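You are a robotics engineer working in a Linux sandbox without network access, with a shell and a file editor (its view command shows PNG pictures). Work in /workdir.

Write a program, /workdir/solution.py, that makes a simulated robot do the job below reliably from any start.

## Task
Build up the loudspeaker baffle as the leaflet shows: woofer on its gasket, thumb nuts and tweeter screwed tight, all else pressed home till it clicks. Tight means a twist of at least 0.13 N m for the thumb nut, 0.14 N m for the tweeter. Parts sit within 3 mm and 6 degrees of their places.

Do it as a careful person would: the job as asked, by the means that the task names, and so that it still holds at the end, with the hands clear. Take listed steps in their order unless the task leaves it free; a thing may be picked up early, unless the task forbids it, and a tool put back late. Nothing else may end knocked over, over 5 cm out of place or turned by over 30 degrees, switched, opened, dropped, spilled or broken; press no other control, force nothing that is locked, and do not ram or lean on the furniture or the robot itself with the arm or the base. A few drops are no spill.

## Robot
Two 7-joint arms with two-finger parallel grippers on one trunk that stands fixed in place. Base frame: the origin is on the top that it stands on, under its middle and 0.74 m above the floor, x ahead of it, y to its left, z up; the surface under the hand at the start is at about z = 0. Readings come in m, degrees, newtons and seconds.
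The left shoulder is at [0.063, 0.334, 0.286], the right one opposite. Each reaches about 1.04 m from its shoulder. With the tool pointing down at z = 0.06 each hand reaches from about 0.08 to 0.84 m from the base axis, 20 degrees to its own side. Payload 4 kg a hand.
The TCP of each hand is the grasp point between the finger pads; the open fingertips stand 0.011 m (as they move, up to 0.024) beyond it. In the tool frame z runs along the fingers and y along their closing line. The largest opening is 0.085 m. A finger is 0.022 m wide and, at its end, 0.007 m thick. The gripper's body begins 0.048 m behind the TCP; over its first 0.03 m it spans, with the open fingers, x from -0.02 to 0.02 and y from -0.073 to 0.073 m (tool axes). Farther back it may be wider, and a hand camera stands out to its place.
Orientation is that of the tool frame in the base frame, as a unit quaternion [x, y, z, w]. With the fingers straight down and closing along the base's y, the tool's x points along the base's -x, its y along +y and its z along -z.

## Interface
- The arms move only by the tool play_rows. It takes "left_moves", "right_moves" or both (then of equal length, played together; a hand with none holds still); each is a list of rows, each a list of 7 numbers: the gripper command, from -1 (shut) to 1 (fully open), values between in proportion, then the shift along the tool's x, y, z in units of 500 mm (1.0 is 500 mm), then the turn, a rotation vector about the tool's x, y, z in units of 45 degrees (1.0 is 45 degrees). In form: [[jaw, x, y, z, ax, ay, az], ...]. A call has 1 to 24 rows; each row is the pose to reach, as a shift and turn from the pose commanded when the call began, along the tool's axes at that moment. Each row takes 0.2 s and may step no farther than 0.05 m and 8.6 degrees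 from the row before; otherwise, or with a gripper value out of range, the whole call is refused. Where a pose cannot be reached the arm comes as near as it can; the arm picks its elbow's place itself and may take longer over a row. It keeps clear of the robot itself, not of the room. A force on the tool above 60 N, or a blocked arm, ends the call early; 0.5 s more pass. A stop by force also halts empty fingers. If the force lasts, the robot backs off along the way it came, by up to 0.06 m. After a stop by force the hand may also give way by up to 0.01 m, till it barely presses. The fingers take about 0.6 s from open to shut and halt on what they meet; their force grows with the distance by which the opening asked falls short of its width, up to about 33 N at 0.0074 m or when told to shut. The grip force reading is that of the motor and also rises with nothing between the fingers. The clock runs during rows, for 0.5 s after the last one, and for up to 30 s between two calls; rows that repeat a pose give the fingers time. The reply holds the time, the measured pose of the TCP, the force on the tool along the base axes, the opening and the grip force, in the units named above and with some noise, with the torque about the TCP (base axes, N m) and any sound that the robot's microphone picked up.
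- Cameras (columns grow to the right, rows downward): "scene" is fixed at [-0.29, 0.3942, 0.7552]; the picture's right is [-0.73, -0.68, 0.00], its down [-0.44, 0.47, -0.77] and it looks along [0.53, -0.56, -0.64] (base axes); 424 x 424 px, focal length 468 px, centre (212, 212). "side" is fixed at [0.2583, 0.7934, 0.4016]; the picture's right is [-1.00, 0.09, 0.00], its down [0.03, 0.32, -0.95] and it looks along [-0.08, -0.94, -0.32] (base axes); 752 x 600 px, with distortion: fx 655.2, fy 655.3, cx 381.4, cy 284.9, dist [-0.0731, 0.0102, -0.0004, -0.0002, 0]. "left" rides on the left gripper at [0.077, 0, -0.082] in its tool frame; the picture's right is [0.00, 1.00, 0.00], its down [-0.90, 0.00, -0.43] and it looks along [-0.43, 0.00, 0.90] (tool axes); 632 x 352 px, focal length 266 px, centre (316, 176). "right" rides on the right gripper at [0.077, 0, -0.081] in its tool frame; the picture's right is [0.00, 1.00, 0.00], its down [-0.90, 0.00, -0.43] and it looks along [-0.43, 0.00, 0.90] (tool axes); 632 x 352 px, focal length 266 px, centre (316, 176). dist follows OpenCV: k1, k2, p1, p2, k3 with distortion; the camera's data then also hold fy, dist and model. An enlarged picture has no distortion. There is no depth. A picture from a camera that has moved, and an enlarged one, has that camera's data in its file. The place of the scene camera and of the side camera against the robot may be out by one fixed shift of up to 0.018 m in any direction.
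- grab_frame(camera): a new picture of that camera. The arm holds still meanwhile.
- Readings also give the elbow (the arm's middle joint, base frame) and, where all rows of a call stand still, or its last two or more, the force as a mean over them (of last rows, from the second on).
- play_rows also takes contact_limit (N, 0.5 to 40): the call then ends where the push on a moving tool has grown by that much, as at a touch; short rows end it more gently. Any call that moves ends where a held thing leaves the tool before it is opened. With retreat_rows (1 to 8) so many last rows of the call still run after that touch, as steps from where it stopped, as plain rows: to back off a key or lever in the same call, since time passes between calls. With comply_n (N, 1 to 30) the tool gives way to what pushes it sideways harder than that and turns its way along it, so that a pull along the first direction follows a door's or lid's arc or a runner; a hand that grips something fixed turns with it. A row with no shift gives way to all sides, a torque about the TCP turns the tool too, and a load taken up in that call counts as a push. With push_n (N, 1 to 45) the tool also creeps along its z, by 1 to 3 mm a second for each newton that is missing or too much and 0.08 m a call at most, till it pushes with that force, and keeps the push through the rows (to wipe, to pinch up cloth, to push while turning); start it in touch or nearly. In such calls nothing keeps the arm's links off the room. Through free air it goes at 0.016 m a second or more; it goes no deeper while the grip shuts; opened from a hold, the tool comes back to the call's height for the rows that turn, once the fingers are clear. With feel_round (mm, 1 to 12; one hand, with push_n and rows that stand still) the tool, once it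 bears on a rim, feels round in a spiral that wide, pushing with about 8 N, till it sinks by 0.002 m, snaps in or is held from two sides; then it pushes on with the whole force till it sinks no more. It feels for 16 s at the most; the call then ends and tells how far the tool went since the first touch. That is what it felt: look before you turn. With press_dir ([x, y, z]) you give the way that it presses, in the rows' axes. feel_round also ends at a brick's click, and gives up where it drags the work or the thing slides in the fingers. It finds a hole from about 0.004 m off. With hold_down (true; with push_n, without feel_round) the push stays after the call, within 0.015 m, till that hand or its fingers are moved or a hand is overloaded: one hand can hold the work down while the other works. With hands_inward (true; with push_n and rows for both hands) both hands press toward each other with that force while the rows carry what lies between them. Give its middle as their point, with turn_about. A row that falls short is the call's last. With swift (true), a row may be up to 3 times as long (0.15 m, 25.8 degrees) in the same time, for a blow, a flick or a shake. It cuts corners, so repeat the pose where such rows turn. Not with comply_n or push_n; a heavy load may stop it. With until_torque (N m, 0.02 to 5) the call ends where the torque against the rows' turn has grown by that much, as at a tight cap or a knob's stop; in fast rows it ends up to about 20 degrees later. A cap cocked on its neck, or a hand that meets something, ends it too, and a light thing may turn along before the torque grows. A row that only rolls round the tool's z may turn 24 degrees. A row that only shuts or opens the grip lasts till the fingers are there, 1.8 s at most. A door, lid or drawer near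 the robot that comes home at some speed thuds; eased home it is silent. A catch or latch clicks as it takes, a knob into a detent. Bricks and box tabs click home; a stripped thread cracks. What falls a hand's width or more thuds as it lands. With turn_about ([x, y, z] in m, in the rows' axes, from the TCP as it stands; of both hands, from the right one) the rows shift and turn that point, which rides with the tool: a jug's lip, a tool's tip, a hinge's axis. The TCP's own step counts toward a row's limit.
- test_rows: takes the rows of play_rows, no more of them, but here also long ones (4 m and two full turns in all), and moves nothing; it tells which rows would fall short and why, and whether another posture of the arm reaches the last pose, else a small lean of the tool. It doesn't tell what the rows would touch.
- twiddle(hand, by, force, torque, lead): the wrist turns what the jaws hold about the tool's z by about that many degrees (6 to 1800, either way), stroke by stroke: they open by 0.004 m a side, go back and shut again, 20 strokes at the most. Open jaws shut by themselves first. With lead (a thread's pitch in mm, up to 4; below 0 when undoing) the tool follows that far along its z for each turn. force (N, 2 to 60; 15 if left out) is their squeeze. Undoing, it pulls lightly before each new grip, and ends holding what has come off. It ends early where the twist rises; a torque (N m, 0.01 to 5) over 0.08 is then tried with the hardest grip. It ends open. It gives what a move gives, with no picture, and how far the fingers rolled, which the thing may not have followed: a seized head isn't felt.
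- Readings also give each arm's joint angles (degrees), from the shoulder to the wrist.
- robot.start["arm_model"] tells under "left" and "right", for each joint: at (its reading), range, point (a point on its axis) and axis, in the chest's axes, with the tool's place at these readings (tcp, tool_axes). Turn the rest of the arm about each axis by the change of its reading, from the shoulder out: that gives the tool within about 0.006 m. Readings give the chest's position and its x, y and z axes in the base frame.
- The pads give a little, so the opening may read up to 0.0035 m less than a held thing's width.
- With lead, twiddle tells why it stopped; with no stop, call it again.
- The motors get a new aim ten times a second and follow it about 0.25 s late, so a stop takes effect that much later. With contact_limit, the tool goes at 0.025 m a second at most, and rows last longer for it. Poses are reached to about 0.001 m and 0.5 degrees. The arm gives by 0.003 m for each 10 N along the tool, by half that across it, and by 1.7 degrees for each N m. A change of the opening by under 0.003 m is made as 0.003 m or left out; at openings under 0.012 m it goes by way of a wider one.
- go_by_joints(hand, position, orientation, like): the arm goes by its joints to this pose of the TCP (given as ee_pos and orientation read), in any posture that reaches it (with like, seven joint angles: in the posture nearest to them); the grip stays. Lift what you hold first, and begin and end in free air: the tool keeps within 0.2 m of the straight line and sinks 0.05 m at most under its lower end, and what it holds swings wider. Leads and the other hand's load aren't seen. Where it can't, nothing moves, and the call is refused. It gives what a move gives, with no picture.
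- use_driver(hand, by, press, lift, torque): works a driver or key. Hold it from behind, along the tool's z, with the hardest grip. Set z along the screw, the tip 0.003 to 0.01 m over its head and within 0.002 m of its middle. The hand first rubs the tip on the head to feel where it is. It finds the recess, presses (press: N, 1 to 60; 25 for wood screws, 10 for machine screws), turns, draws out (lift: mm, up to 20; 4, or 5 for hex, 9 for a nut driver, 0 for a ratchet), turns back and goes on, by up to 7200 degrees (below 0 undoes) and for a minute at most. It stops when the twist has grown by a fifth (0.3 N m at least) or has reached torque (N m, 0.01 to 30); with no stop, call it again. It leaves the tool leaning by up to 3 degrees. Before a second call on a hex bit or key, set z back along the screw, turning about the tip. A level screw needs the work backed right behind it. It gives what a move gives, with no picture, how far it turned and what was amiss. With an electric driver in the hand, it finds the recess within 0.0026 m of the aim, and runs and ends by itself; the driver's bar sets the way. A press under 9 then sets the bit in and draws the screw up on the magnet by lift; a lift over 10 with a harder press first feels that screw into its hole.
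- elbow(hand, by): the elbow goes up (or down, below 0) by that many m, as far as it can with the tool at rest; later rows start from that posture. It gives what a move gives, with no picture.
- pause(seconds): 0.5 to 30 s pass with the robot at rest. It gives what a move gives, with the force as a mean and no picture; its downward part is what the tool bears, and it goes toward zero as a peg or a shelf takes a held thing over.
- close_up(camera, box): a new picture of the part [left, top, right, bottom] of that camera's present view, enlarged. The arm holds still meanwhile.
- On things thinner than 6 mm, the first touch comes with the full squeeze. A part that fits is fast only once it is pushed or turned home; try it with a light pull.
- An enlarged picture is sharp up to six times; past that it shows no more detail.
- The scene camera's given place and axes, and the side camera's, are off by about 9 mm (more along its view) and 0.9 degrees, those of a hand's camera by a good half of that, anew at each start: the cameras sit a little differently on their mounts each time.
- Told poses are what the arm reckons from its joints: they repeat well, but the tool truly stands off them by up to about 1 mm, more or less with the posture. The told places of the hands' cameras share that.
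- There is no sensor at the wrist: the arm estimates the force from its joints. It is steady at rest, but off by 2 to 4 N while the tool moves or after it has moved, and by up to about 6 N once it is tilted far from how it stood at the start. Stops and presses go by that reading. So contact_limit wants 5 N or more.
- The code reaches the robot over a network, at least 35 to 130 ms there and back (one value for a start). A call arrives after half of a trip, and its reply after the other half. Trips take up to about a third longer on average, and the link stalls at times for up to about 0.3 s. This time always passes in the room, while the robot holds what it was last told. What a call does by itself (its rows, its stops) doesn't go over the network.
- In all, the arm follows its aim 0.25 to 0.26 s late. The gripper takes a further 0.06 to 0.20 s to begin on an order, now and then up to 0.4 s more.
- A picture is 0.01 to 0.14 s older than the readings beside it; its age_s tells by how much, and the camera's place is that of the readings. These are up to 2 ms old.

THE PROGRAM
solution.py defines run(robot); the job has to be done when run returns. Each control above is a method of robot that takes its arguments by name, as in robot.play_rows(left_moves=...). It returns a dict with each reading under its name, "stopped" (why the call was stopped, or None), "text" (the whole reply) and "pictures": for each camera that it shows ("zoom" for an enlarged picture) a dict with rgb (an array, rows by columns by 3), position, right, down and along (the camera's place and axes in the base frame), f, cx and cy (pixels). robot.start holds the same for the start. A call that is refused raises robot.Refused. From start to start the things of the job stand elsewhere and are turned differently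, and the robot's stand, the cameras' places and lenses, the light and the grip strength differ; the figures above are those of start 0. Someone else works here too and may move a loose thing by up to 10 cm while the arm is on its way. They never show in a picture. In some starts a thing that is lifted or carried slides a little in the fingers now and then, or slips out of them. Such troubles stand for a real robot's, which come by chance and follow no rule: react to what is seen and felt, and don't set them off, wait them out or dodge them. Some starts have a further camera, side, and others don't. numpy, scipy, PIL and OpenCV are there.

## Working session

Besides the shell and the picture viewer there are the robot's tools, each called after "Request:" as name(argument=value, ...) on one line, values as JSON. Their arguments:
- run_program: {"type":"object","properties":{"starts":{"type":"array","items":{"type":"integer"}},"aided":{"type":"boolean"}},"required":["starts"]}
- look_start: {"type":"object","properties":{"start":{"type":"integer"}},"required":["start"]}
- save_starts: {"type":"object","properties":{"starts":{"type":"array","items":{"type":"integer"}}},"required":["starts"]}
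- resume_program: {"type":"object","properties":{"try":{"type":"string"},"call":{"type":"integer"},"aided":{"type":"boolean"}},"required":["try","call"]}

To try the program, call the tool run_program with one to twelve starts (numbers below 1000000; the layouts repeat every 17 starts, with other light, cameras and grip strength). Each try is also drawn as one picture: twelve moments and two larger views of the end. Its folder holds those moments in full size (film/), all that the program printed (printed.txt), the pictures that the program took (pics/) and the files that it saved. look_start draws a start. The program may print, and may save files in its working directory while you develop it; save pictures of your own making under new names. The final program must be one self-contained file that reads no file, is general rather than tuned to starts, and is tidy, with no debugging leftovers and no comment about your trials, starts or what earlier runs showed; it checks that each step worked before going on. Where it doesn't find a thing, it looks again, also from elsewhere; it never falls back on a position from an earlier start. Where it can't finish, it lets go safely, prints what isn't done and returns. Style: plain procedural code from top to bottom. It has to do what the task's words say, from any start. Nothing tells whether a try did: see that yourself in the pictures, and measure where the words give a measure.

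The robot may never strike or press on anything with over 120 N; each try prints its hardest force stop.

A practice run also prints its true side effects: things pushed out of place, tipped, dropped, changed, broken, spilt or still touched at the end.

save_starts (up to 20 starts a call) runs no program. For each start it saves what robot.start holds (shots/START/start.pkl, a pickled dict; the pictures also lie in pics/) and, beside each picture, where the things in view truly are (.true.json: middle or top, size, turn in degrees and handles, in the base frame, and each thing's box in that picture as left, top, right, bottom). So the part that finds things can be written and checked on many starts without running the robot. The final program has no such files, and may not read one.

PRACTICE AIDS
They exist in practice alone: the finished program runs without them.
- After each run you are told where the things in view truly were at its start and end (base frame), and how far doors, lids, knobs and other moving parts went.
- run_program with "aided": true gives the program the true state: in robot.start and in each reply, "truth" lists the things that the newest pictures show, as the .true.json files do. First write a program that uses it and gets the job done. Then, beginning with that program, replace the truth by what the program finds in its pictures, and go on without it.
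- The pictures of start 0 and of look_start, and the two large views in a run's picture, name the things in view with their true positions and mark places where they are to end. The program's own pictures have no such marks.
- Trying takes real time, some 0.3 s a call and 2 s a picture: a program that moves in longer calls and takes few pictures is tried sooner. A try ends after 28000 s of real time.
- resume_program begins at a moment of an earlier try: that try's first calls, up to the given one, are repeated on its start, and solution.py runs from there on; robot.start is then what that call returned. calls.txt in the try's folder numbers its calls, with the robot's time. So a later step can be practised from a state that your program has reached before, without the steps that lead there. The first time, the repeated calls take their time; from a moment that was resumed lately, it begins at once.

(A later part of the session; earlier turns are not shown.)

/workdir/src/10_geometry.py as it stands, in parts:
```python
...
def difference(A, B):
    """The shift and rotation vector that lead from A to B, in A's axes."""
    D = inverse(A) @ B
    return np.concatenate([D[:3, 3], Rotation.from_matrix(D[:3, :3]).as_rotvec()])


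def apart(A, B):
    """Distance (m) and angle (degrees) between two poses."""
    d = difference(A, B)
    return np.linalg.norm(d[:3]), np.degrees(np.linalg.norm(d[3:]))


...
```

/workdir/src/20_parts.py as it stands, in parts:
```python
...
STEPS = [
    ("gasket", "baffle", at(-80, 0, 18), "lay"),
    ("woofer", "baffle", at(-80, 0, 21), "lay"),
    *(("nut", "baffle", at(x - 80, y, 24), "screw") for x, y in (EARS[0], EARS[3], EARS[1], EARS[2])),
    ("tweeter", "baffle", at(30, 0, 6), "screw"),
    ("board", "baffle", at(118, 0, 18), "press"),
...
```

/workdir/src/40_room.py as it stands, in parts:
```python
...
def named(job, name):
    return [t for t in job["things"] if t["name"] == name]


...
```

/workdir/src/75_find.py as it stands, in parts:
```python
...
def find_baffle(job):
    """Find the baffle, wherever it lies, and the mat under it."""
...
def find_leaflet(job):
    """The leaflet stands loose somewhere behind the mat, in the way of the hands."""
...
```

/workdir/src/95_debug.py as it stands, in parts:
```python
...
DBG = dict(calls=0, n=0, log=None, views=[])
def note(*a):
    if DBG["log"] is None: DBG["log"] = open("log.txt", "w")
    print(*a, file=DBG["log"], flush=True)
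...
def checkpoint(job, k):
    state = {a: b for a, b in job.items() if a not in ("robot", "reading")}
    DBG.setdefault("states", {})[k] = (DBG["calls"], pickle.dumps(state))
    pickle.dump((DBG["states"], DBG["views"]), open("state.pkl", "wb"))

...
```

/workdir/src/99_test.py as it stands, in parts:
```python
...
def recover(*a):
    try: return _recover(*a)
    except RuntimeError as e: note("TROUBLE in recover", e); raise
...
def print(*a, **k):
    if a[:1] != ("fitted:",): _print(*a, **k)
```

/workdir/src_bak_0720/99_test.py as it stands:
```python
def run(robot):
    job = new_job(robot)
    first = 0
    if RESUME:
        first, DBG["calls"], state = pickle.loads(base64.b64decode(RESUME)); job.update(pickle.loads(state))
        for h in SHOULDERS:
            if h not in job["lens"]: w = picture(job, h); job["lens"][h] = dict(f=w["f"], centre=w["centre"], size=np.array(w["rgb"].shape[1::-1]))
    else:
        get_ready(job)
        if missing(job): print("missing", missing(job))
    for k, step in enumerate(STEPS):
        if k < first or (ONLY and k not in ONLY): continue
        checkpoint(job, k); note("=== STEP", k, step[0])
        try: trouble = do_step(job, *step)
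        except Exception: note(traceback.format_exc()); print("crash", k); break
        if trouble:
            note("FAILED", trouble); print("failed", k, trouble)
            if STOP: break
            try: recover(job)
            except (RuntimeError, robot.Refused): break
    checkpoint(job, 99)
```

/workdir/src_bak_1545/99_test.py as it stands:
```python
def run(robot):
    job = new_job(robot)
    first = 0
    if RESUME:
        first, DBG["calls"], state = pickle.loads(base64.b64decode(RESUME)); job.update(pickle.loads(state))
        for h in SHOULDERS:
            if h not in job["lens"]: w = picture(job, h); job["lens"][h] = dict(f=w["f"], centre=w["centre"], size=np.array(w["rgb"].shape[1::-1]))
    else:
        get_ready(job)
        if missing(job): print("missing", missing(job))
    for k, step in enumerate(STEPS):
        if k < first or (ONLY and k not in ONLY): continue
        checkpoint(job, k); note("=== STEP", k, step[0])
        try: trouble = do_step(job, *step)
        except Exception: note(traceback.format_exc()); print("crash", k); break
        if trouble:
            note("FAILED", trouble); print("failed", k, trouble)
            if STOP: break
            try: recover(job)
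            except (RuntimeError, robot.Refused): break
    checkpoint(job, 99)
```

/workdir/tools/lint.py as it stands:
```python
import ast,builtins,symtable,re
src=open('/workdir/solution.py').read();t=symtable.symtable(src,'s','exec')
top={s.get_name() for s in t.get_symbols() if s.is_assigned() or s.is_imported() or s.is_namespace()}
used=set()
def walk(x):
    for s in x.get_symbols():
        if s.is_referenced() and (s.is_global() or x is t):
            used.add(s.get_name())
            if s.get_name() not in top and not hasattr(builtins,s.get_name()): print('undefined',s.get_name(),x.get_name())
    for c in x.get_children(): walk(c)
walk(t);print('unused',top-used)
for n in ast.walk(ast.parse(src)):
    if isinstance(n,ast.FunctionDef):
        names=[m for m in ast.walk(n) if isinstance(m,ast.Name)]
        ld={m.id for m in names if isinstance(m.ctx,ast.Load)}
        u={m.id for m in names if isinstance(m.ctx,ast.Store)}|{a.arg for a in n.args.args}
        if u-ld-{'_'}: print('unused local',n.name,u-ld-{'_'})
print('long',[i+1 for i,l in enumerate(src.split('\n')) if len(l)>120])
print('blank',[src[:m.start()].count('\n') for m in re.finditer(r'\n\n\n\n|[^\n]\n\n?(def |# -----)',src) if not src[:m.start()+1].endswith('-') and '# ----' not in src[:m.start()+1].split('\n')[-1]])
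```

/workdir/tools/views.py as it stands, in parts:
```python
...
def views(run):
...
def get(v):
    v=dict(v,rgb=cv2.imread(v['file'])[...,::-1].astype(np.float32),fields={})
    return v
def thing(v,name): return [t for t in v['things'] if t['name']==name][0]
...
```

```bash
cd /workdir && sed -n 1500,1995p solution.py
```

```text
        hand = go_over(job, apply(mat, point), 0.33, 0)
        if not hand:
            continue
        view, screens = picture(job, hand, TILE), in_front(job, None)
        T, share = max((match_lying(view, kind, T, T[:3, 3], 0.04, 4, screens) for T in stands), key=lambda fit: fit[1])
        T, share = match_lying(view, kind, T, T[:3, 3], 0.015, 3, screens)
        if share > 0.6:
            note_place(job, "leaflet", T)
            return
    raise RuntimeError("the leaflet is not to be seen")


def find_parts(job, hint=None):
    """Look for all parts that are not known: round the hint first, then all over the bench, from several sides."""
    mat = named(job, "mat")[0]["pose"]
    lookouts = [] if hint is None else [(hint, 0.33, 0), (hint, 0.22, 90), (hint, 0.22, -90)]
    lookouts += [(apply(mat, (x, y, 0)), 0.33, 0)
                 for x, y in ((0.17, -0.2), (-0.12, -0.2), (-0.12, 0.18), (0.17, 0.18))]
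    lookouts += [(apply(mat, (x, y, 0)), 0.26, turn)
                 for y, turn in ((-0.3, -90), (0, 0), (0.25, 90)) for x in (0.1, -0.16)]
    examined = {}
    for number, (point, height, turn) in enumerate(lookouts):
        hand = missing(job) and go_over(job, point, height, turn)
        if not hand:
            continue
        view = picture(job, hand, TILE)
        view["mat"] = mat_colour(view, mat, uncovered(view, obstacles(job)))
        if hint is not None and number == 0:
            forget_moved(job, view, hint)
        for name in missing(job):
            spots = examined.setdefault((name, turn), [])
            while name in missing(job) and (look_for(job, hand, name, view) if hint is None and number < 4
                                            else look_for_fallen(job, name, view, turn, spots)):
                pass


# ---------------------------------------------------------------- taking a part and setting it down

UNSEEN = "the part is nowhere to be seen"


def note_exit(job, hand, gap, away):
    """Before the hand goes into a tight place, note how it gets out: the opening, the direction and the height."""
    job["exit"][hand] = gap, away, job["aim"][hand][2, 3]


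def back_out(job, hand):
    _, away, height = job["exit"].pop(hand)
    goal = pose(away * max(height - job["aim"][hand][2, 3], 0) / away[2]) @ job["aim"][hand]
    stopped = straight(job, hand, goal, 0.02)["stopped"]
    require(not stopped or ("left the tool" in stopped and not job["load"]), "the hand was stopped as it drew back")
    if not near(tool_pose(job, hand), goal, 3 * MM, 2):
        settle(job, hand, goal)


def let_go(job, hand):
    set_jaws(job, hand, job["exit"][hand][0])
    job["load"] = None
    back_out(job, hand)


def holds(job, load):
    return -4.5 * MM < opening(job, load["hand"]) - load["width"] < 2 * MM


def forget(job, thing, place):
    """The thing is not where it was thought to be; it has to be looked for round that place."""
    job["things"] = all_but(job, [thing])
    job["hint"] = np.array([place[0], place[1], 0])


def workable(job, thing, plan):
    """Whether there are clear ways for a plan, and the arm says that it can go them."""
    hand, grip, kind = plan["hand"], plan["grip"], KINDS[thing["name"]]
    grasp, end = plan["start"] @ grip, plan["end"] @ grip
    above, over = pose(plan["taking"][1]) @ grasp, raised(end, kind["entry"] + 10 * MM)
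    there = way_to(job, hand, job["aim"][hand], above)
    onward = there and way_to(job, hand, above, over, dict(thing=thing, held=inverse(grip)), plan["width"])
    if not onward or not all(way_to(job, hand, T, parking(hand)) for T in (above, pose(plan["leaving"][1]) @ end)):
        return False
    park(job, other(hand))
    tools = sample(there, 10) + [grasp, above] + sample(onward, 10) + [end, pose(plan["leaving"][1]) @ end]
    return reachable(job, hand, tools)


def choose(job, name, goal, tried):
    """The loose part of that name that is easiest to bring to the goal, and the plan for it."""
    loose = [t for t in named(job, name) if not t["host"]]
    require(loose, UNSEEN)
    options = [(plan["cost"] + 4 * sum(near(plan["start"] @ plan["grip"], T, 0.03, 20) for T in tried)
                - 15 * t.get("fallen", False), t, plan) for t in loose for plan in plans_for(job, t, goal)]
    options.sort(key=lambda option: option[0])
    for _ in range(2):
        for _, thing, plan in options[:25]:
            if workable(job, thing, plan):
                return thing, plan
        park_both(job)
    forget(job, loose[-1], loose[-1]["pose"][:3, 3])
    raise RuntimeError("no way to take the " + name)


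def take(job, thing, plan):
    """Pick the thing up; it is the job's load from then on."""
    hand, (gap, away) = plan["hand"], plan["taking"]
    thing["pose"] = plan["start"]
    job["jaw"][hand] = 1.0
    travel(job, hand, pose(away) @ thing["pose"] @ plan["grip"])
    if not locate(job, hand, thing):
        forget(job, thing, thing["pose"][:3, 3])
        raise RuntimeError("the part is not where it was")
    goal = thing["pose"] @ plan["grip"]
    note_exit(job, hand, gap, away)
    set_jaws(job, hand, gap)
    settle(job, hand, pose(0.8 * away) @ goal)
    straight(job, hand, goal, contact_limit=7)
    trust(job, near(tool_pose(job, hand), goal, 3 * MM, 3), "the fingers met something")
    set_jaws(job, hand, 0)
    held = nudge(difference(tool_pose(job, hand), goal) * (1, 0, 1, 0, 1, 0)) @ inverse(plan["grip"])
    job["load"] = dict(plan, thing=thing, held=held, start=thing["pose"])
    require(holds(job, job["load"]), "the fingers did not get the part")
    back_out(job, hand)


def has_room(job, tool):
    """Whether the hand with the load can stand so."""
    load = job["load"]
    room = clearance(obstacles(job, load["thing"]), tool[None], hand_balls(load["width"]))[0]
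    return room > -3.5 * MM and np.isfinite(strain(load["hand"], tool[None])[0])


def look_at_load(job, hand, *places):
    """An enlarged picture of the load and of the places where it is to go."""
    load = job["load"]
    load["thing"]["pose"] = tool_pose(job, load["hand"]) @ load["held"]
    points = skin(body(KINDS[load["thing"]["name"]]))
    return close_up(job, hand, np.concatenate([apply(T, points) for T in (load["thing"]["pose"], *places)]), 28 * MM)


def set_down(job, end, ground, leaving):
    """Lay the load on the bench, in the given pose or as near to it as the grip allows."""
    load = job["load"]
    hand, (gap, away) = load["hand"], leaving
    travel(job, hand, pose(away) @ end @ load["grip"], load)
    note_exit(job, hand, gap, away)
    see_load(job, look_at_load(job, hand))
    goal = end @ inverse(load["held"])
    goal = goal if has_room(job, goal) else end @ load["grip"]
    straight(job, hand, pose(0.8 * away) @ goal)
    if not straight(job, hand, raised(goal, 6 * MM), contact_limit=6)["stopped"]:
        straight(job, hand, raised(goal, -6 * MM), 1 * MM, contact_limit=5)
    load["thing"].update(pose=end, ground=ground)
    let_go(job, hand)


def recover(job):
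    """After a broken-off attempt, get back to empty hands out of the way.

    A load goes back to where it came from; if that has failed once, it is laid down where the hand is.
    """
    load = job["load"]
    hand = load and load["hand"]
    if load and holds(job, load) and not load.get("returning"):
        load["returning"] = True
        park(job, other(hand))
        if hand in job["exit"]:
            back_out(job, hand)
        set_down(job, load["start"], load["thing"]["ground"], load["taking"])
    elif load:
        if holds(job, load):
            straight(job, hand, raised(job["aim"][hand], -job["aim"][hand][2, 3]), 4 * MM, contact_limit=5)
        gap = load["taking"][0] if holds(job, load) else opening(job, hand)
        job["exit"].setdefault(hand, (gap, Z, job["aim"][hand][2, 3] + BACK))
        forget(job, load["thing"], tool_pose(job, hand)[:3, 3])
        job["load"] = None
    for hand in list(job["exit"]):
        let_go(job, hand)
    park_both(job)


# ---------------------------------------------------------------- fitting a part

def line_up(job, host, place, watched):
    """Hold the load just over its place, by sight; the tool's pose with the part right home."""
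    load = job["load"]
    hand, kind = load["hand"], KINDS[load["thing"]["name"]]
    goal = host["pose"] @ place @ inverse(load["held"])
    for _ in range(3):
        settle(job, hand, raised(goal, kind["entry"] + 5 * MM))
        view = look_at_load(job, hand, host["pose"] @ place)
        require(watched or see_load(job, view), "the part is not seen in the fingers")
        trust(job, see_host(job, view, host, place), "its place is not seen")
        if watched:
            side = look_at_load(job, other(hand), host["pose"] @ place)
            seen = see_load_from_side(job, side, host, place) or see_load(job, view)
            require(seen, "the part is not seen in the fingers")
        before, goal = goal, host["pose"] @ place @ inverse(load["held"])
        require(has_room(job, goal), "the part has shifted too far in the fingers")
        if near(before, goal, 1.5 * MM, 1.5):
            break
    return goal


def lower(job, hand, goal, kind):
    """Lower the load gently; how far over the goal it comes to bear."""
    settle(job, hand, raised(goal, kind["entry"] + 1.5 * MM), 0.5 * MM)
    straight(job, hand, raised(goal, -1 * MM), (kind["entry"] + 3 * MM) / 18, contact_limit=5)
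    return tool_pose(job, hand)[2, 3] - goal[2, 3]


def push_down(job, hand, goal, force, **options):
    """Push straight down with a force; how far over the goal the tool is then."""
    tool = job["aim"][hand]
    play(job, hand, [tool] * 6, push_n=force, press_dir=(-tool[2, :3]).tolist(), **options)
    return tool_pose(job, hand)[2, 3] - goal[2, 3]


def feel_in(job, hand, goal, kind):
    """Lower the load till it sits in its place, feeling round for the way in; False if it does not."""
    enough = kind["seat"] + 2 * MM
    return (lower(job, hand, goal, kind) < enough or push_down(job, hand, goal, 9) < enough
            or push_down(job, hand, goal, 10, feel_round=3) < enough)


def plug_in(job, hand, goal, kind):
    """Push the load's legs into their holes till it clicks or goes no farther; False if they miss."""
    left = lower(job, hand, goal, kind)
    for force, highest in ((9, 10 * MM), (14, 9 * MM), (20, 6.3 * MM), (27, 5.5 * MM)):
        if left < highest and not job["clicked"]:
            left = push_down(job, hand, goal, force)
    return job["clicked"] or left < 3 * MM


def check_thread(job, goal, kind):
    """A threaded part that slides right down to its seat is upside down, and has to be turned over first."""
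    load = job["load"]
    if tool_pose(job, load["hand"])[2, 3] - goal[2, 3] < kind["seat"] / 2:
        flip = shift(0, 0, kind["top"]) @ UPSIDE_DOWN
        load.update(held=load["held"] @ flip, grip=inverse(flip) @ load["grip"], start=load["start"] @ flip)
        load["thing"]["fallen"] = True
        raise RuntimeError("the part is upside down")


def set_in(job, host, place, how):
    """Bring the load to its place and let go of it there."""
    load = job["load"]
    hand, thing = load["hand"], load["thing"]
    kind = KINDS[thing["name"]]
    place = place @ spin(Z, heading((inverse(host["pose"] @ place) @ load["end"])[:2, 0]))
    travel(job, hand, raised(load["end"], kind["entry"] + 10 * MM) @ inverse(load["held"]), load)
    note_exit(job, hand, load["leaving"][0], Z)
    thing["pose"] = tool_pose(job, hand) @ load["held"]
    leaning = tool_pose(job, hand)[2, 2] > -np.cos(np.radians(20))
    watched = (leaning or how == "plug") and watch(job, host["pose"] @ place)
    for _ in range(5):
        goal = line_up(job, host, place, watched)
        if (plug_in if how == "plug" else feel_in)(job, hand, goal, kind):
            if how == "screw":
                check_thread(job, goal, kind)
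            job["exit"][hand] = *load["leaving"], job["aim"][hand][2, 3] + load["leaving"][1][2]
            thing.update(pose=raised(host["pose"] @ place, kind["seat"]), host=host)
            let_go(job, hand)
            return
        straight(job, hand, raised(job["aim"][hand], 10 * MM), 4 * MM)
    raise RuntimeError("the part does not go in")


# ---------------------------------------------------------------- making a part fast

def stand_over(job, thing, tool, width, turn=15):
    """Bring a hand upright over the thing, in the given tool pose or turned from it in such steps; the hand."""
    tools = np.array([tool @ spin(Z, angle) for angle in range(0, 360, turn)])
    options = []
    for hand in SHOULDERS:
        costs, gaps, _ = ease(hand, tools, width, obstacles(job, thing))
        options += [(cost + np.dot(apart(job["aim"][hand], T), (3, 0.003)), hand, gap, raised(T, BACK))
                    for cost, gap, T in zip(costs, gaps, tools) if np.isfinite(cost)]
    for _, hand, gap, above in sorted(options, key=lambda option: option[0])[:30]:
        way = way_to(job, hand, job["aim"][hand], above)
        if way:
            park(job, other(hand))
            if reachable(job, hand, sample(way, 20) + [raised(above, -BACK)]):
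                job["jaw"][hand] = 1.0
                travel(job, hand, above)
                note_exit(job, hand, gap, Z)
                return hand
    raise RuntimeError("no way to get over the " + thing["name"])


def check_in_place(job, hand, thing, host, place):
    """How high the thing is seen to stand over its place; one that is not there counts as loose again."""
    offset = see_in_place(job, hand, thing, host, place)
    if offset is None or np.linalg.norm(offset[:2]) > 2.5 * MM:
        forget(job, thing, thing["pose"][:3, 3])
        raise RuntimeError("the part is not on its place")
    return offset[2]


def over_middle(job, hand, T, height):
    """The tool's pose, turned as it is now, upright and at a height over the origin of T."""
    return pose(apply(T, height * Z), axes(-Z, job["aim"][hand][:3, 0]))


def touch_top(job, hand, thing, home):
    """Lay the fingertips on the part's top; how far over its home it stands."""
    kind = KINDS[thing["name"]]
    span = kind.get("span", 0)
    touch = over_middle(job, hand, home, kind["top"] + fingertip(span))
    straight(job, hand, raised(touch, 0.8 * BACK))
    set_jaws(job, hand, span)
    straight(job, hand, raised(touch, 12 * MM), contact_limit=7)
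    for _ in range(2):
        straight(job, hand, raised(touch, -3 * MM), 1 * MM, contact_limit=5)
        left = tool_pose(job, hand)[2, 3] - touch[2, 3]
        if left < kind["seat"] / 2 + 1 * MM:
            break
    return left


def press_home(job, thing, host, place):
    """Press on the part's top with the fingertips till it clicks."""
    kind = KINDS[thing["name"]]
    span = kind.get("span", 0)
    hand = stand_over(job, thing, thing["pose"] @ shift(0, 0, kind["top"] + fingertip(span)) @ DOWN, span)
    check_in_place(job, hand, thing, host, place)
    left = touch_top(job, hand, thing, host["pose"] @ place)
    require(left < 6.5 * MM, "the part stands too high to be pressed")
    home = raised(tool_pose(job, hand), -left)
    for force in (18, 24, 30, 40):
        left = push_down(job, hand, home, force)
        if job["clicked"]:
            break
    back_out(job, hand)
    thing["presses"] = thing.get("presses", 0) + 1
    require(job["clicked"] or (thing["presses"] > 1 and left < 1.5 * MM), "the part does not click home")


def twiddle(job, hand, by, pitch):
    """Turn a part along its thread; whether the twist rose to what is asked."""
    reply = command(job, "twiddle", hand=hand, by=by, force=15, torque=TWIST, lead=pitch if by > 0 else -pitch)
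    job["aim"][hand] = tool_pose(job, hand)
    require(opening(job, hand) > 10 * MM, "the fingers did not get the part")
    return "twist" in (reply["stopped"] or "")


def nip_up(job, hand, degrees):
    """Give a part that has met its seat a last small turn with the hardest grip."""
    set_jaws(job, hand, 0)
    play(job, hand, [job["aim"][hand] @ spin(Z, a) for a in np.arange(4, degrees + 1, 4)])


def screw_tight(job, thing, host, place):
    """Turn the part down its thread till it is tight, and feel that it is down."""
    kind = KINDS[thing["name"]]
    width = kind["holds"][0]["width"]
    height = kind["floor"] + 2 * MM + fingertip(width)
    hand = stand_over(job, thing, thing["pose"] @ shift(0, 0, height) @ DOWN, width)
    check_in_place(job, hand, thing, host, place)
    goal, gap = over_middle(job, hand, thing["pose"], height), job["exit"][hand][0]
    set_jaws(job, hand, gap)
    settle(job, hand, raised(goal, 0.8 * BACK))
    require(not straight(job, hand, goal, contact_limit=7)["stopped"], "the fingers met something")
    try:
        if thing.pop("jammed", False):
            twiddle(job, hand, -150, kind["pitch"])
            set_jaws(job, hand, gap)
        tight = any(twiddle(job, hand, 1800, kind["pitch"]) for _ in range(4))
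        if tight:
            unwind(job, hand, goal)
            nip_up(job, hand, kind["nip"])
    finally:
        set_jaws(job, hand, gap)
        straight(job, hand, raised(job["aim"][hand], 0.8 * BACK))
        unwind(job, hand, goal)
    left = touch_top(job, hand, thing, host["pose"] @ place)
    back_out(job, hand)
    thing.update(pose=raised(host["pose"] @ place, max(left, 0)), jammed=left > 2.2 * MM)
    require(tight and not thing["jammed"], "the part is not tight on its seat")


def make_room(job):
    """Where the leaflet leaves a leaning hand too little room, draw the baffle a little nearer by its board."""
    baffle, board, leaflet = (named(job, name)[0] for name in ("baffle", "board", "leaflet"))
    lacking = 150 * MM - (leaflet["pose"][0, 3] - board["pose"][0, 3])
    if lacking < 10 * MM or baffle.get("drawn"):
        return
    width, move = KINDS["board"]["holds"][0]["width"], shift(-min(lacking, 28 * MM), 0, 0)
    grip = shift(0, 0, 4 * MM + fingertip(width)) @ spin(Z, 90) @ DOWN
    hand = stand_over(job, board, board["pose"] @ grip, width, 180)
    trust(job, follow_baffle(job, hand), "the baffle is not where it was")
    goal = min((board["pose"] @ grip @ spin(Z, a) for a in (0, 180)), key=lambda T: apart(T, job["aim"][hand])[1])
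    set_jaws(job, hand, job["exit"][hand][0])
    settle(job, hand, raised(goal, 0.8 * BACK))
    require(not straight(job, hand, goal, contact_limit=7)["stopped"], "the fingers met something")
    set_jaws(job, hand, 0)
    baffle["drawn"] = job["clicked"] = True
    straight(job, hand, move @ goal, 3 * MM, rest=2)
    put(job, baffle, move @ baffle["pose"])
    let_go(job, hand)
    set_jaws(job, hand, WIDEST)
    board["popped"], job["clicked"] = not job["clicked"], False
    trust(job, follow_baffle(job, hand), "the baffle is not where it was drawn")


def attempt_step(job, name, host, place, how, tried):
    """Do what is still to be done of a step."""
    if job["unsure"]:
        job["unsure"] = False
        find_baffle(job)
        find_leaflet(job)
    if how == "plug":
        make_room(job)
    if host.get("popped"):
        press_home(job, host, host["host"], inverse(host["host"]["pose"]) @ host["pose"])
        host["popped"] = False
    there = [t for t in named(job, name) if t["host"] and apart(t["pose"], host["pose"] @ place)[0] < 0.015]
    if missing(job) and (job["hint"] is not None or not (there or [t for t in named(job, name) if not t["host"]])):
        hint, job["hint"] = job["hint"], None
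        find_parts(job, hint)
    for _ in range(0 if there else 4):
        thing, plan = choose(job, name, host["pose"] @ place, tried)
        tried.append(plan["start"] @ plan["grip"])
        take(job, thing, plan)
        if plan["final"]:
            job["clicked"] = False
            set_in(job, host, place, how)
            there = [thing]
            break
        set_down(job, plan["end"], np.eye(4), plan["leaving"])
    require(there, "the part cannot be taken the right way")
    thing = there[0]
    if how == "screw":
        screw_tight(job, thing, host, place)
    elif how == "lay":
        hand = min(SHOULDERS, key=lambda h: apart(job["aim"][h], thing["pose"])[0])
        set_jaws(job, hand, WIDEST)
        require(check_in_place(job, hand, thing, host, place) < 2.5 * MM, "the part is not down on its seat")
    else:
        press_home(job, thing, host, place)
    thing["pose"] = raised(thing["pose"], (host["pose"] @ place)[2, 3] - thing["pose"][2, 3])


def do_step(job, name, host, place, how):
    """Try a step till it is done; None then, else what stood in the way."""
    tried, troubles = [], []
    job.update(clicked=False, begun=job["reading"]["time_s"])
    while len(troubles) < 9 and troubles.count(UNSEEN) < 2 and in_time(job):
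        try:
            if troubles:
                recover(job)
            attempt_step(job, name, named(job, host)[0], place, how, tried)
            return None
        except (RuntimeError, job["robot"].Refused) as error:
            troubles.append(str(error))
    return troubles[-1]


# ---------------------------------------------------------------- the job

def new_job(robot):
    job = dict(robot=robot, reading=robot.start, begun=robot.start["time_s"], jaw=dict(left=1.0, right=1.0), mount={},
               lens={}, things=[], exit={}, load=None, hint=None, unsure=False, clicked=False)
    job["aim"] = {hand: tool_pose(job, hand) for hand in SHOULDERS}
    return job


def get_ready(job):
    """Calibrate the hands' cameras and find all things; None then, else what stood in the way."""
    try:
        for hand in ("right", "left"):
            for turn in (0, 20, -20):
                straighten(job, hand, parking(hand) @ spin(Z, turn))
                if calibrate(job, hand):
                    break
            else:
                return "the " + hand + " camera does not show its fingers"
        find_baffle(job)
        find_leaflet(job)
        find_parts(job)
    except (RuntimeError, job["robot"].Refused) as error:
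        return str(error)
    return None


def run(robot):
    job = new_job(robot)
    to_do = list(STEPS)
    trouble = get_ready(job)
    while to_do and not trouble:
        trouble = do_step(job, *to_do[0])
        if not trouble:
            print("fitted:", to_do.pop(0)[0])
    for _ in range(3):
        with suppress(RuntimeError, robot.Refused):
            recover(job)
    if trouble:
        print("not done:", ", ".join(step[0] for step in to_do), "-", trouble)
```

```bash
cd /workdir && cat tools/build.py src/95_debug.py src/99_test.py; tail -c 200 src/30_edges.py | cat -A | tail -5; tail -c 200 src/60_plan.py | cat -A | tail -4; cat tools/views.py
```

```text
import sys,base64,pickle,glob,argparse
ap=argparse.ArgumentParser();ap.add_argument('--layout',type=int);ap.add_argument('--resume',nargs=2);ap.add_argument('--only',default='');ap.add_argument('--stop',action='store_true');ap.add_argument('--final',action='store_true');ap.add_argument('--test',default='99_test')
a=ap.parse_args()
core=''.join(open(f).read() for f in sorted(glob.glob('/workdir/src/*.py')) if f.split('/')[-1]<'95')
if a.final: out=core.rstrip()+'\n'
else:
    lay='None';res='None'
    if a.layout is not None:
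        exec(core);exec(open('/workdir/tools/truthjob.py').read());lay=repr(base64.b64encode(pickle.dumps(layout(a.layout))))
    if a.resume:
        st=pickle.load(open(f'/workdir/runs/{a.resume[0]}/state.pkl','rb'))[0][int(a.resume[1])]
        res=repr(base64.b64encode(pickle.dumps((int(a.resume[1]),*st))));print('resume at call',st[0])
    out=core+open('/workdir/src/95_debug.py').read()+f'\nLAYOUT={lay}\nRESUME={res}\nONLY=[{a.only}]\nSTOP={a.stop}\n'+open(f'/workdir/src/{a.test}.py').read()
open('/workdir/solution.py','w').write(out);compile(out,'s','exec')

# ================= development only
import pickle, time, base64, zlib, traceback
DBG = dict(calls=0, n=0, log=None, views=[])
def note(*a):
    if DBG["log"] is None: DBG["log"] = open("log.txt", "w")
    print(*a, file=DBG["log"], flush=True)
_command = command
def command(job, control, **k):
    DBG["calls"] += 1
    try: r = _command(job, control, **k)
    except job["robot"].Refused as e:
        note(DBG["calls"], control, "REFUSED", str(e)[:300]); raise
    if "truth" in r: DBG["truth"] = r["truth"]
    hand = k.get("hand") or k.get("camera") or ("left" if "left_moves" in k else "right")
    opts = {a: (np.round(b, 2).tolist() if a == "press_dir" else b) for a, b in k.items() if not a.endswith("_moves") and a not in ("hand", "camera", "position", "orientation", "like")}
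    extra = [l for l in r["text"].split("\n") if not l.startswith(("left_", "right_", "time_s", "chest", "left joints", "right joints", "truth"))]
    s = ""
    if "time_s" in r and hand + "_ee_pos" in r:
        s = "t=%.1f p=%s F=%s w=%.1f" % (r["time_s"], (np.array(r[hand + "_ee_pos"]) * 1000).round(1).tolist(), r[hand + "_force"], r[hand + "_gripper_width"] * 1000)
        if len(k.get(hand + "_moves", [])) > 8 or control != "play_rows": s += " j=%s" % np.round(r[hand + "_joint angles"]).astype(int).tolist()
    note(DBG["calls"], control.replace("play_rows", "rows"), hand[0], len(k.get(hand + "_moves", [])) or "", opts or "", s, " | ".join(extra)[:600] if control not in ("close_up", "grab_frame") else "")
    return r
_picture = picture
def picture(job, hand, frame=None):
    v = _picture(job, hand, frame); v["call"] = DBG["calls"]; v["drawn"] = v["rgb"].astype(np.uint8)[..., ::-1].copy()
    DBG["views"].append(dict({k: x for k, x in v.items() if k not in ("rgb", "fields", "drawn")}, hand=hand, tool=tool_pose(job, hand), things=[dict(t, host=t["host"] and t["host"]["name"]) for t in job["things"]], truth=DBG.get("truth")))
    return v
_refine = refine
def refine(view, shape, T, frame, freedom, screens=(), *a):
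    out, share = _refine(view, shape, T, frame, freedom, screens, *a)
    name = next((n for n, k in KINDS.items() if k["solids"] is shape["solids"]), None)
    if name and "drawn" in view and not DBG.get("quiet"):
        d = difference(frame, out @ inverse(T) @ frame)
        note("   fit", name, "%.2f" % share, "moved", (d[:3] * 1000).round(1).tolist(), np.degrees(d[3:]).round(1).tolist(), "at", (out[:3, 3] * 1000).round(1).tolist())
        p, _ = visible_edges(view, shape, out, screens)
        for u in project(view, apply(out, p)): cv2.circle(view["drawn"], tuple(np.rint(u * 8).astype(int).tolist()), 6, (0, 255, 0) if share > 0.4 else (0, 0, 255), -1, cv2.LINE_AA, 3)
        cv2.imwrite("v%04d.jpg" % view["call"], view["drawn"])
    return out, share
def checkpoint(job, k):
    state = {a: b for a, b in job.items() if a not in ("robot", "reading")}
    DBG.setdefault("states", {})[k] = (DBG["calls"], pickle.dumps(state))
    pickle.dump((DBG["states"], DBG["views"]), open("state.pkl", "wb"))

_take = take
def take(job, thing, plan):
    tl = lambda T: round(np.degrees(np.arccos(np.clip(-T[2, 2], -1, 1)))) * (1 if T[2, 0] > 0 else -1)
    note("PLAN", thing["name"], plan["hand"][0], "final" if plan["final"] else "detour", round(plan["cost"], 1), tl(plan["start"] @ plan["grip"]), tl(plan["end"] @ plan["grip"]), (plan["start"][:3, 3] * 1000).round().tolist())
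    return _take(job, thing, plan)
_lower = lower
def lower(job, hand, goal, kind):
    r = _lower(job, hand, goal, kind); note("LOWER %.1f" % (r * 1000)); return r
_push = push_down
def push_down(job, hand, goal, force, **o):
    r = _push(job, hand, goal, force, **o); d = (tool_pose(job, hand)[:3, 3] - goal[:3, 3]) / MM; note("PUSH %d: %.1f (%.1f %.1f)" % (force, r * 1000, d[0], d[1])); return r
_touch = touch_top
def touch_top(*a):
    r = _touch(*a); note("TOP %.1f" % (r * 1000)); return r
_watch = watch
def watch(job, place):
    r = _watch(job, place); h = other(job["load"]["hand"]); e = (tool_pose(job, h) @ MOUNT)[:3, 3] - place[:3, 3]
    note("WATCH", r, round(heading(e)), round(np.degrees(np.arcsin(unit(e)[2]))), round(np.linalg.norm(e) * 1000)); return r
_see = see_in_place
def see_in_place(*a):
    r = _see(*a); note("SEAT", None if r is None else (r * 1000).round(1).tolist()); return r
def found(job, name):
    t = named(job, name)[-1]; note("FOUND", name, (middle_of(KINDS[name], t["pose"]) * 1000).round().astype(int).tolist(), t["pose"][2, :3].round(2).tolist(), "slant %.0f" % np.degrees(np.arccos(min(t["ground"][2, 2], 1))))
_look_for = look_for
def look_for(job, hand, name, view):
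    r = _look_for(job, hand, name, view)
    if r: found(job, name)
    return r
_examine = examine
def examine(job, name, view, spot, turn):
    DBG["quiet"] = True; t0 = time.time()
    try: share, T, ground = _examine(job, name, view, spot, turn)
    finally: DBG["quiet"] = False
    if T is None: note("EXAMINE no way", name); return share, T, ground
    DBG["views"][-1].update(exam=(name, spot, {k: x for k, x in view.items() if k not in ("rgb", "fields", "drawn")}, share, T, ground))
    m = middle_of(KINDS[name], T)
    tr = [x for x in DBG.get("truth") or [] if name.split()[0] in x["name"] and ("gasket" in x["name"]) == (name == "gasket")]
    x = min(tr, key=lambda x: np.linalg.norm(np.array(x["centre"]) - m)) if tr else None
    note("EXAMINE", DBG["calls"], name, "%.2f" % share, (m * 1000).round().astype(int).tolist(), "t%.0f" % np.degrees(np.arccos(np.clip(T[2, 2], -1, 1))), "s%.0f" % np.degrees(np.arccos(min(ground[2, 2], 1))),
         x and "true %s t%s" % (((np.array(x["centre"]) - m) * 1000).round().astype(int).tolist(), x.get("tilt")), "%.0fs" % (time.time() - t0))
    return share, T, ground
_forget_moved = forget_moved
def forget_moved(job, view, hint):
    a = list(job["things"]); _forget_moved(job, view, hint); gone = [t["name"] for t in a if not any(t is u for u in job["things"])]
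    if gone: note("MOVED", gone)

T0 = time.time()
_in_time = in_time
def in_time(job): return _in_time(job) and time.time() - T0 < 6300
_do_step = do_step
def do_step(job, *step):
    k = next(k for k, s in enumerate(STEPS) if s[2] is step[2])
    checkpoint(job, k); note("=== STEP", k, step[0], "real %.0f" % (time.time() - T0))
    try: trouble = _do_step(job, *step)
    except Exception: note(traceback.format_exc()); print("crash", k); trouble = "crash"
    if trouble: note("FAILED", trouble)
    if trouble or k == 14: checkpoint(job, 99)
    return trouble
_attempt = attempt_step
def attempt_step(*a):
    try: return _attempt(*a)
    except RuntimeError as e: note("TROUBLE", e); raise
_recover = recover
def recover(*a):
    try: return _recover(*a)
    except RuntimeError as e: note("TROUBLE in recover", e); raise
_print = print
def print(*a, **k):
    if a[:1] != ("fitted:",): _print(*a, **k)
        T = frame @ nudge(total @ basis) @ local$
        share = np.mean((clear > 0.4) & (np.abs(offsets - J @ step) < 1.5))$
    return T, share$
$
$
    if not plans or plans[0]["cost"] > 10:$
        plans += detours(job, thing, goal)$
    return sorted(plans, key=lambda plan: plan["cost"])$
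$
exec(open('/workdir/tools/sv.py').read())
def views(run):
    d=(glob.glob(f'/workdir/runs/{run}') or glob.glob(f'/workdir/runs/{run}*'))[0]
    V=pickle.load(open(d+'/state.pkl','rb'))[1]
    P=sorted((p for p in glob.glob(d+'/pics/*.png') if not p.split('/')[-1].startswith('000')),key=lambda p:int(p.split('/')[-1].split('_')[0]))
    P=P[len(P)-len(V):]
    out={}
    for v,p in zip(V,P):
        v['file']=p;out[v['call']]=v
    return out
def get(v):
    v=dict(v,rgb=cv2.imread(v['file'])[...,::-1].astype(np.float32),fields={})
    return v
def thing(v,name): return [t for t in v['things'] if t['name']==name][0]
def overlay(v,kind,T,screens=(),im=None,col=(0,255,0)):
    im=v['rgb'].astype(np.uint8).copy() if im is None else im
    p,_=visible_edges(v,kind,T,screens)
    for u in project(v,apply(T,p)): cv2.circle(im,tuple(np.rint(u*8).astype(int).tolist()),6,col,-1,cv2.LINE_AA,3)
    return im
```

```bash
cd /workdir && python - <<'E'
for f in ('src/30_edges.py','src/60_plan.py'):
    s=open(f).read().rstrip('\n')+'\n'; open(f,'w').write(s)
E
python tools/build.py --final && python tools/lint.py; cat tools/sv.py | head -20
cat > /tmp/t1.py <<'E'
import sys,time
exec(open('/workdir/tools/views.py').read())
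def one(st):
    V=views(f'024_start{st}/'); ks=sorted(V)
    job=dict(things=[])
    g=globals()
    seq=[get(V[ks[4]]),get(V[ks[5]])]
    g['go_over']=lambda *a:'left'
    g['picture']=lambda *a:seq.pop(0)
    t0=time.time(); find_baffle(job); t1=time.time(); find_leaflet(job); t2=time.time()
    ref=V[ks[6]]
    return st,[(n,np.round(apart(named(job,n)[0]['pose'],thing(ref,n)['pose'])*np.array([1000,1]),1).tolist()) for n in('baffle','mat','leaflet')],round(t1-t0,1),round(t2-t1,1)
for st in range(29,41): print(one(st),flush=True)
E
python /tmp/t1.py
```

```text
unused {'FINGER_EDGES', 'run'}
long []
blank [457]
import pickle,glob,json,sys,time
for f in sorted(glob.glob('/workdir/src/*.py')):
    if f.split('/')[-1]<'90': exec(open(f).read())
exec(open('/workdir/tools/truthjob.py').read())
np.set_printoptions(precision=3,suppress=True,linewidth=200)
SS=[0,1,2,3,4,6,7,9,11,13,14,15]
def load(s):
    mat,out=pickle.load(open(f'/workdir/runs/010_start{s}/survey.pkl','rb'))
    for v in out: v['rgb']=v['rgb'].astype(np.float32);v['fields']={}
    return mat,out
def save(name,ims,cols=1):
    ims=[np.clip(i,0,255).astype(np.uint8) for i in ims]
    h=max(i.shape[0] for i in ims);w=max(i.shape[1] for i in ims)
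    W=np.zeros((h*((len(ims)+cols-1)//cols),w*cols,3),np.uint8)
    for k,i in enumerate(ims): W[(k//cols)*h:(k//cols)*h+i.shape[0],(k%cols)*w:(k%cols)*w+i.shape[1]]=i
    cv2.imwrite('/workdir/pics/'+name,W[...,::-1])
(29, [('baffle', [0.0, 0.0]), ('mat', [0.0, 0.0]), ('leaflet', [0.2, 0.0])], 0.7, 7.4)
(30, [('baffle', [0.0, 0.0]), ('mat', [0.0, 0.0]), ('leaflet', [0.4, 0.2])], 0.6, 6.9)
(31, [('baffle', [0.0, 0.0]), ('mat', [0.0, 0.0]), ('leaflet', [0.0, 0.0])], 0.5, 6.5)
(32, [('baffle', [0.0, 0.0]), ('mat', [0.0, 0.0]), ('leaflet', [0.2, 0.1])], 0.6, 6.1)
(33, [('baffle', [0.0, 0.0]), ('mat', [0.0, 0.0]), ('leaflet', [8.4, 0.2])], 0.5, 6.3)
(34, [('baffle', [0.0, 0.0]), ('mat', [0.0, 0.0]), ('leaflet', [0.0, 0.0])], 0.7, 6.3)
(35, [('baffle', [0.0, 0.0]), ('mat', [0.0, 0.0]), ('leaflet', [0.2, 0.1])], 0.6, 6.4)
(36, [('baffle', [0.0, 0.0]), ('mat', [0.0, 0.0]), ('leaflet', [4.1, 0.1])], 0.6, 7.3)
(37, [('baffle', [0.0, 0.0]), ('mat', [0.0, 0.0]), ('leaflet', [0.2, 0.1])], 0.6, 6.8)
(38, [('baffle', [0.0, 0.0]), ('mat', [0.0, 0.0]), ('leaflet', [0.2, 0.1])], 0.7, 6.7)
(39, [('baffle', [0.0, 0.0]), ('mat', [0.0, 0.0]), ('leaflet', [6.6, 2.0])], 0.7, 7.3)
(40, [('baffle', [0.0, 0.0]), ('mat', [0.0, 0.0]), ('leaflet', [0.0, 0.0])], 0.7, 7.2)
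```

```bash
cd /workdir && head -c 120 src/40_room.py | cat -A | head -5; head -c 120 src/50_move.py | cat -A | head -4; head -c 120 src/70_look.py | cat -A | head -4; cat tools/lint.py
```

```text
$
# ---------------------------------------------------------------- where an arm can go$
$
SHOULDERS = {"left": np.array([$
$
# ---------------------------------------------------------------- moving a hand$
$
$
$
# ---------------------------------------------------------------- looking with the hands' cameras$
$
import ast,builtins,symtable,re
src=open('/workdir/solution.py').read();t=symtable.symtable(src,'s','exec')
top={s.get_name() for s in t.get_symbols() if s.is_assigned() or s.is_imported() or s.is_namespace()}
used=set()
def walk(x):
    for s in x.get_symbols():
        if s.is_referenced() and (s.is_global() or x is t):
            used.add(s.get_name())
            if s.get_name() not in top and not hasattr(builtins,s.get_name()): print('undefined',s.get_name(),x.get_name())
    for c in x.get_children(): walk(c)
walk(t);print('unused',top-used)
for n in ast.walk(ast.parse(src)):
    if isinstance(n,ast.FunctionDef):
        names=[m for m in ast.walk(n) if isinstance(m,ast.Name)]
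        ld={m.id for m in names if isinstance(m.ctx,ast.Load)}
        u={m.id for m in names if isinstance(m.ctx,ast.Store)}|{a.arg for a in n.args.args}
        if u-ld-{'_'}: print('unused local',n.name,u-ld-{'_'})
print('long',[i+1 for i,l in enumerate(src.split('\n')) if len(l)>120])
print('blank',[src[:m.start()].count('\n') for m in re.finditer(r'\n\n\n\n|[^\n]\n\n?(def |# -----)',src) if not src[:m.start()+1].endswith('-') and '# ----' not in src[:m.start()+1].split('\n')[-1]])
```

```bash
cd /workdir && sed -i "s|^core=.*|core='\\\\n\\\\n\\\\n'.join(open(f).read().strip('\\\\n') for f in sorted(glob.glob('/workdir/src/*.py')) if f.split('/')[-1]<'95')+'\\\\n'|" tools/build.py && grep -n "^core" tools/build.py && python tools/build.py --final && python tools/lint.py && cat >> src/99_test.py <<'E'
def poses_now(job): return {n: named(job, n)[0]["pose"].copy() for n in ("baffle", "leaflet") if named(job, n)}
_note_place = note_place
def note_place(job, name, T):
    a = poses_now(job); _note_place(job, name, T)
    if name in a: note("REFOUND", name, (difference(a[name], named(job, name)[0]["pose"]) * [1000, 1000, 1000, 57.3, 57.3, 57.3]).round(1).tolist())
_find_leaflet = find_leaflet
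def find_leaflet(job):
    DBG["quiet"] = True
    try: return _find_leaflet(job)
    finally: DBG["quiet"] = False
_do_step2 = do_step
def do_step(job, *step):
    k = next(k for k, s in enumerate(STEPS) if s[2] is step[2])
    trouble = _do_step2(job, *step)
    if k == 14 and not trouble:
        try: recover(job); note("=== STEP extra"); find_baffle(job); find_leaflet(job)
        except RuntimeError as e: note("TROUBLE extra", e)
        checkpoint(job, 99)
    return trouble
E
python tools/build.py --stop && python -c "import solution"
```

```text
4:core='\n\n\n'.join(open(f).read().strip('\n') for f in sorted(glob.glob('/workdir/src/*.py')) if f.split('/')[-1]<'95')+'\n'
unused {'run', 'FINGER_EDGES'}
long []
blank []
```

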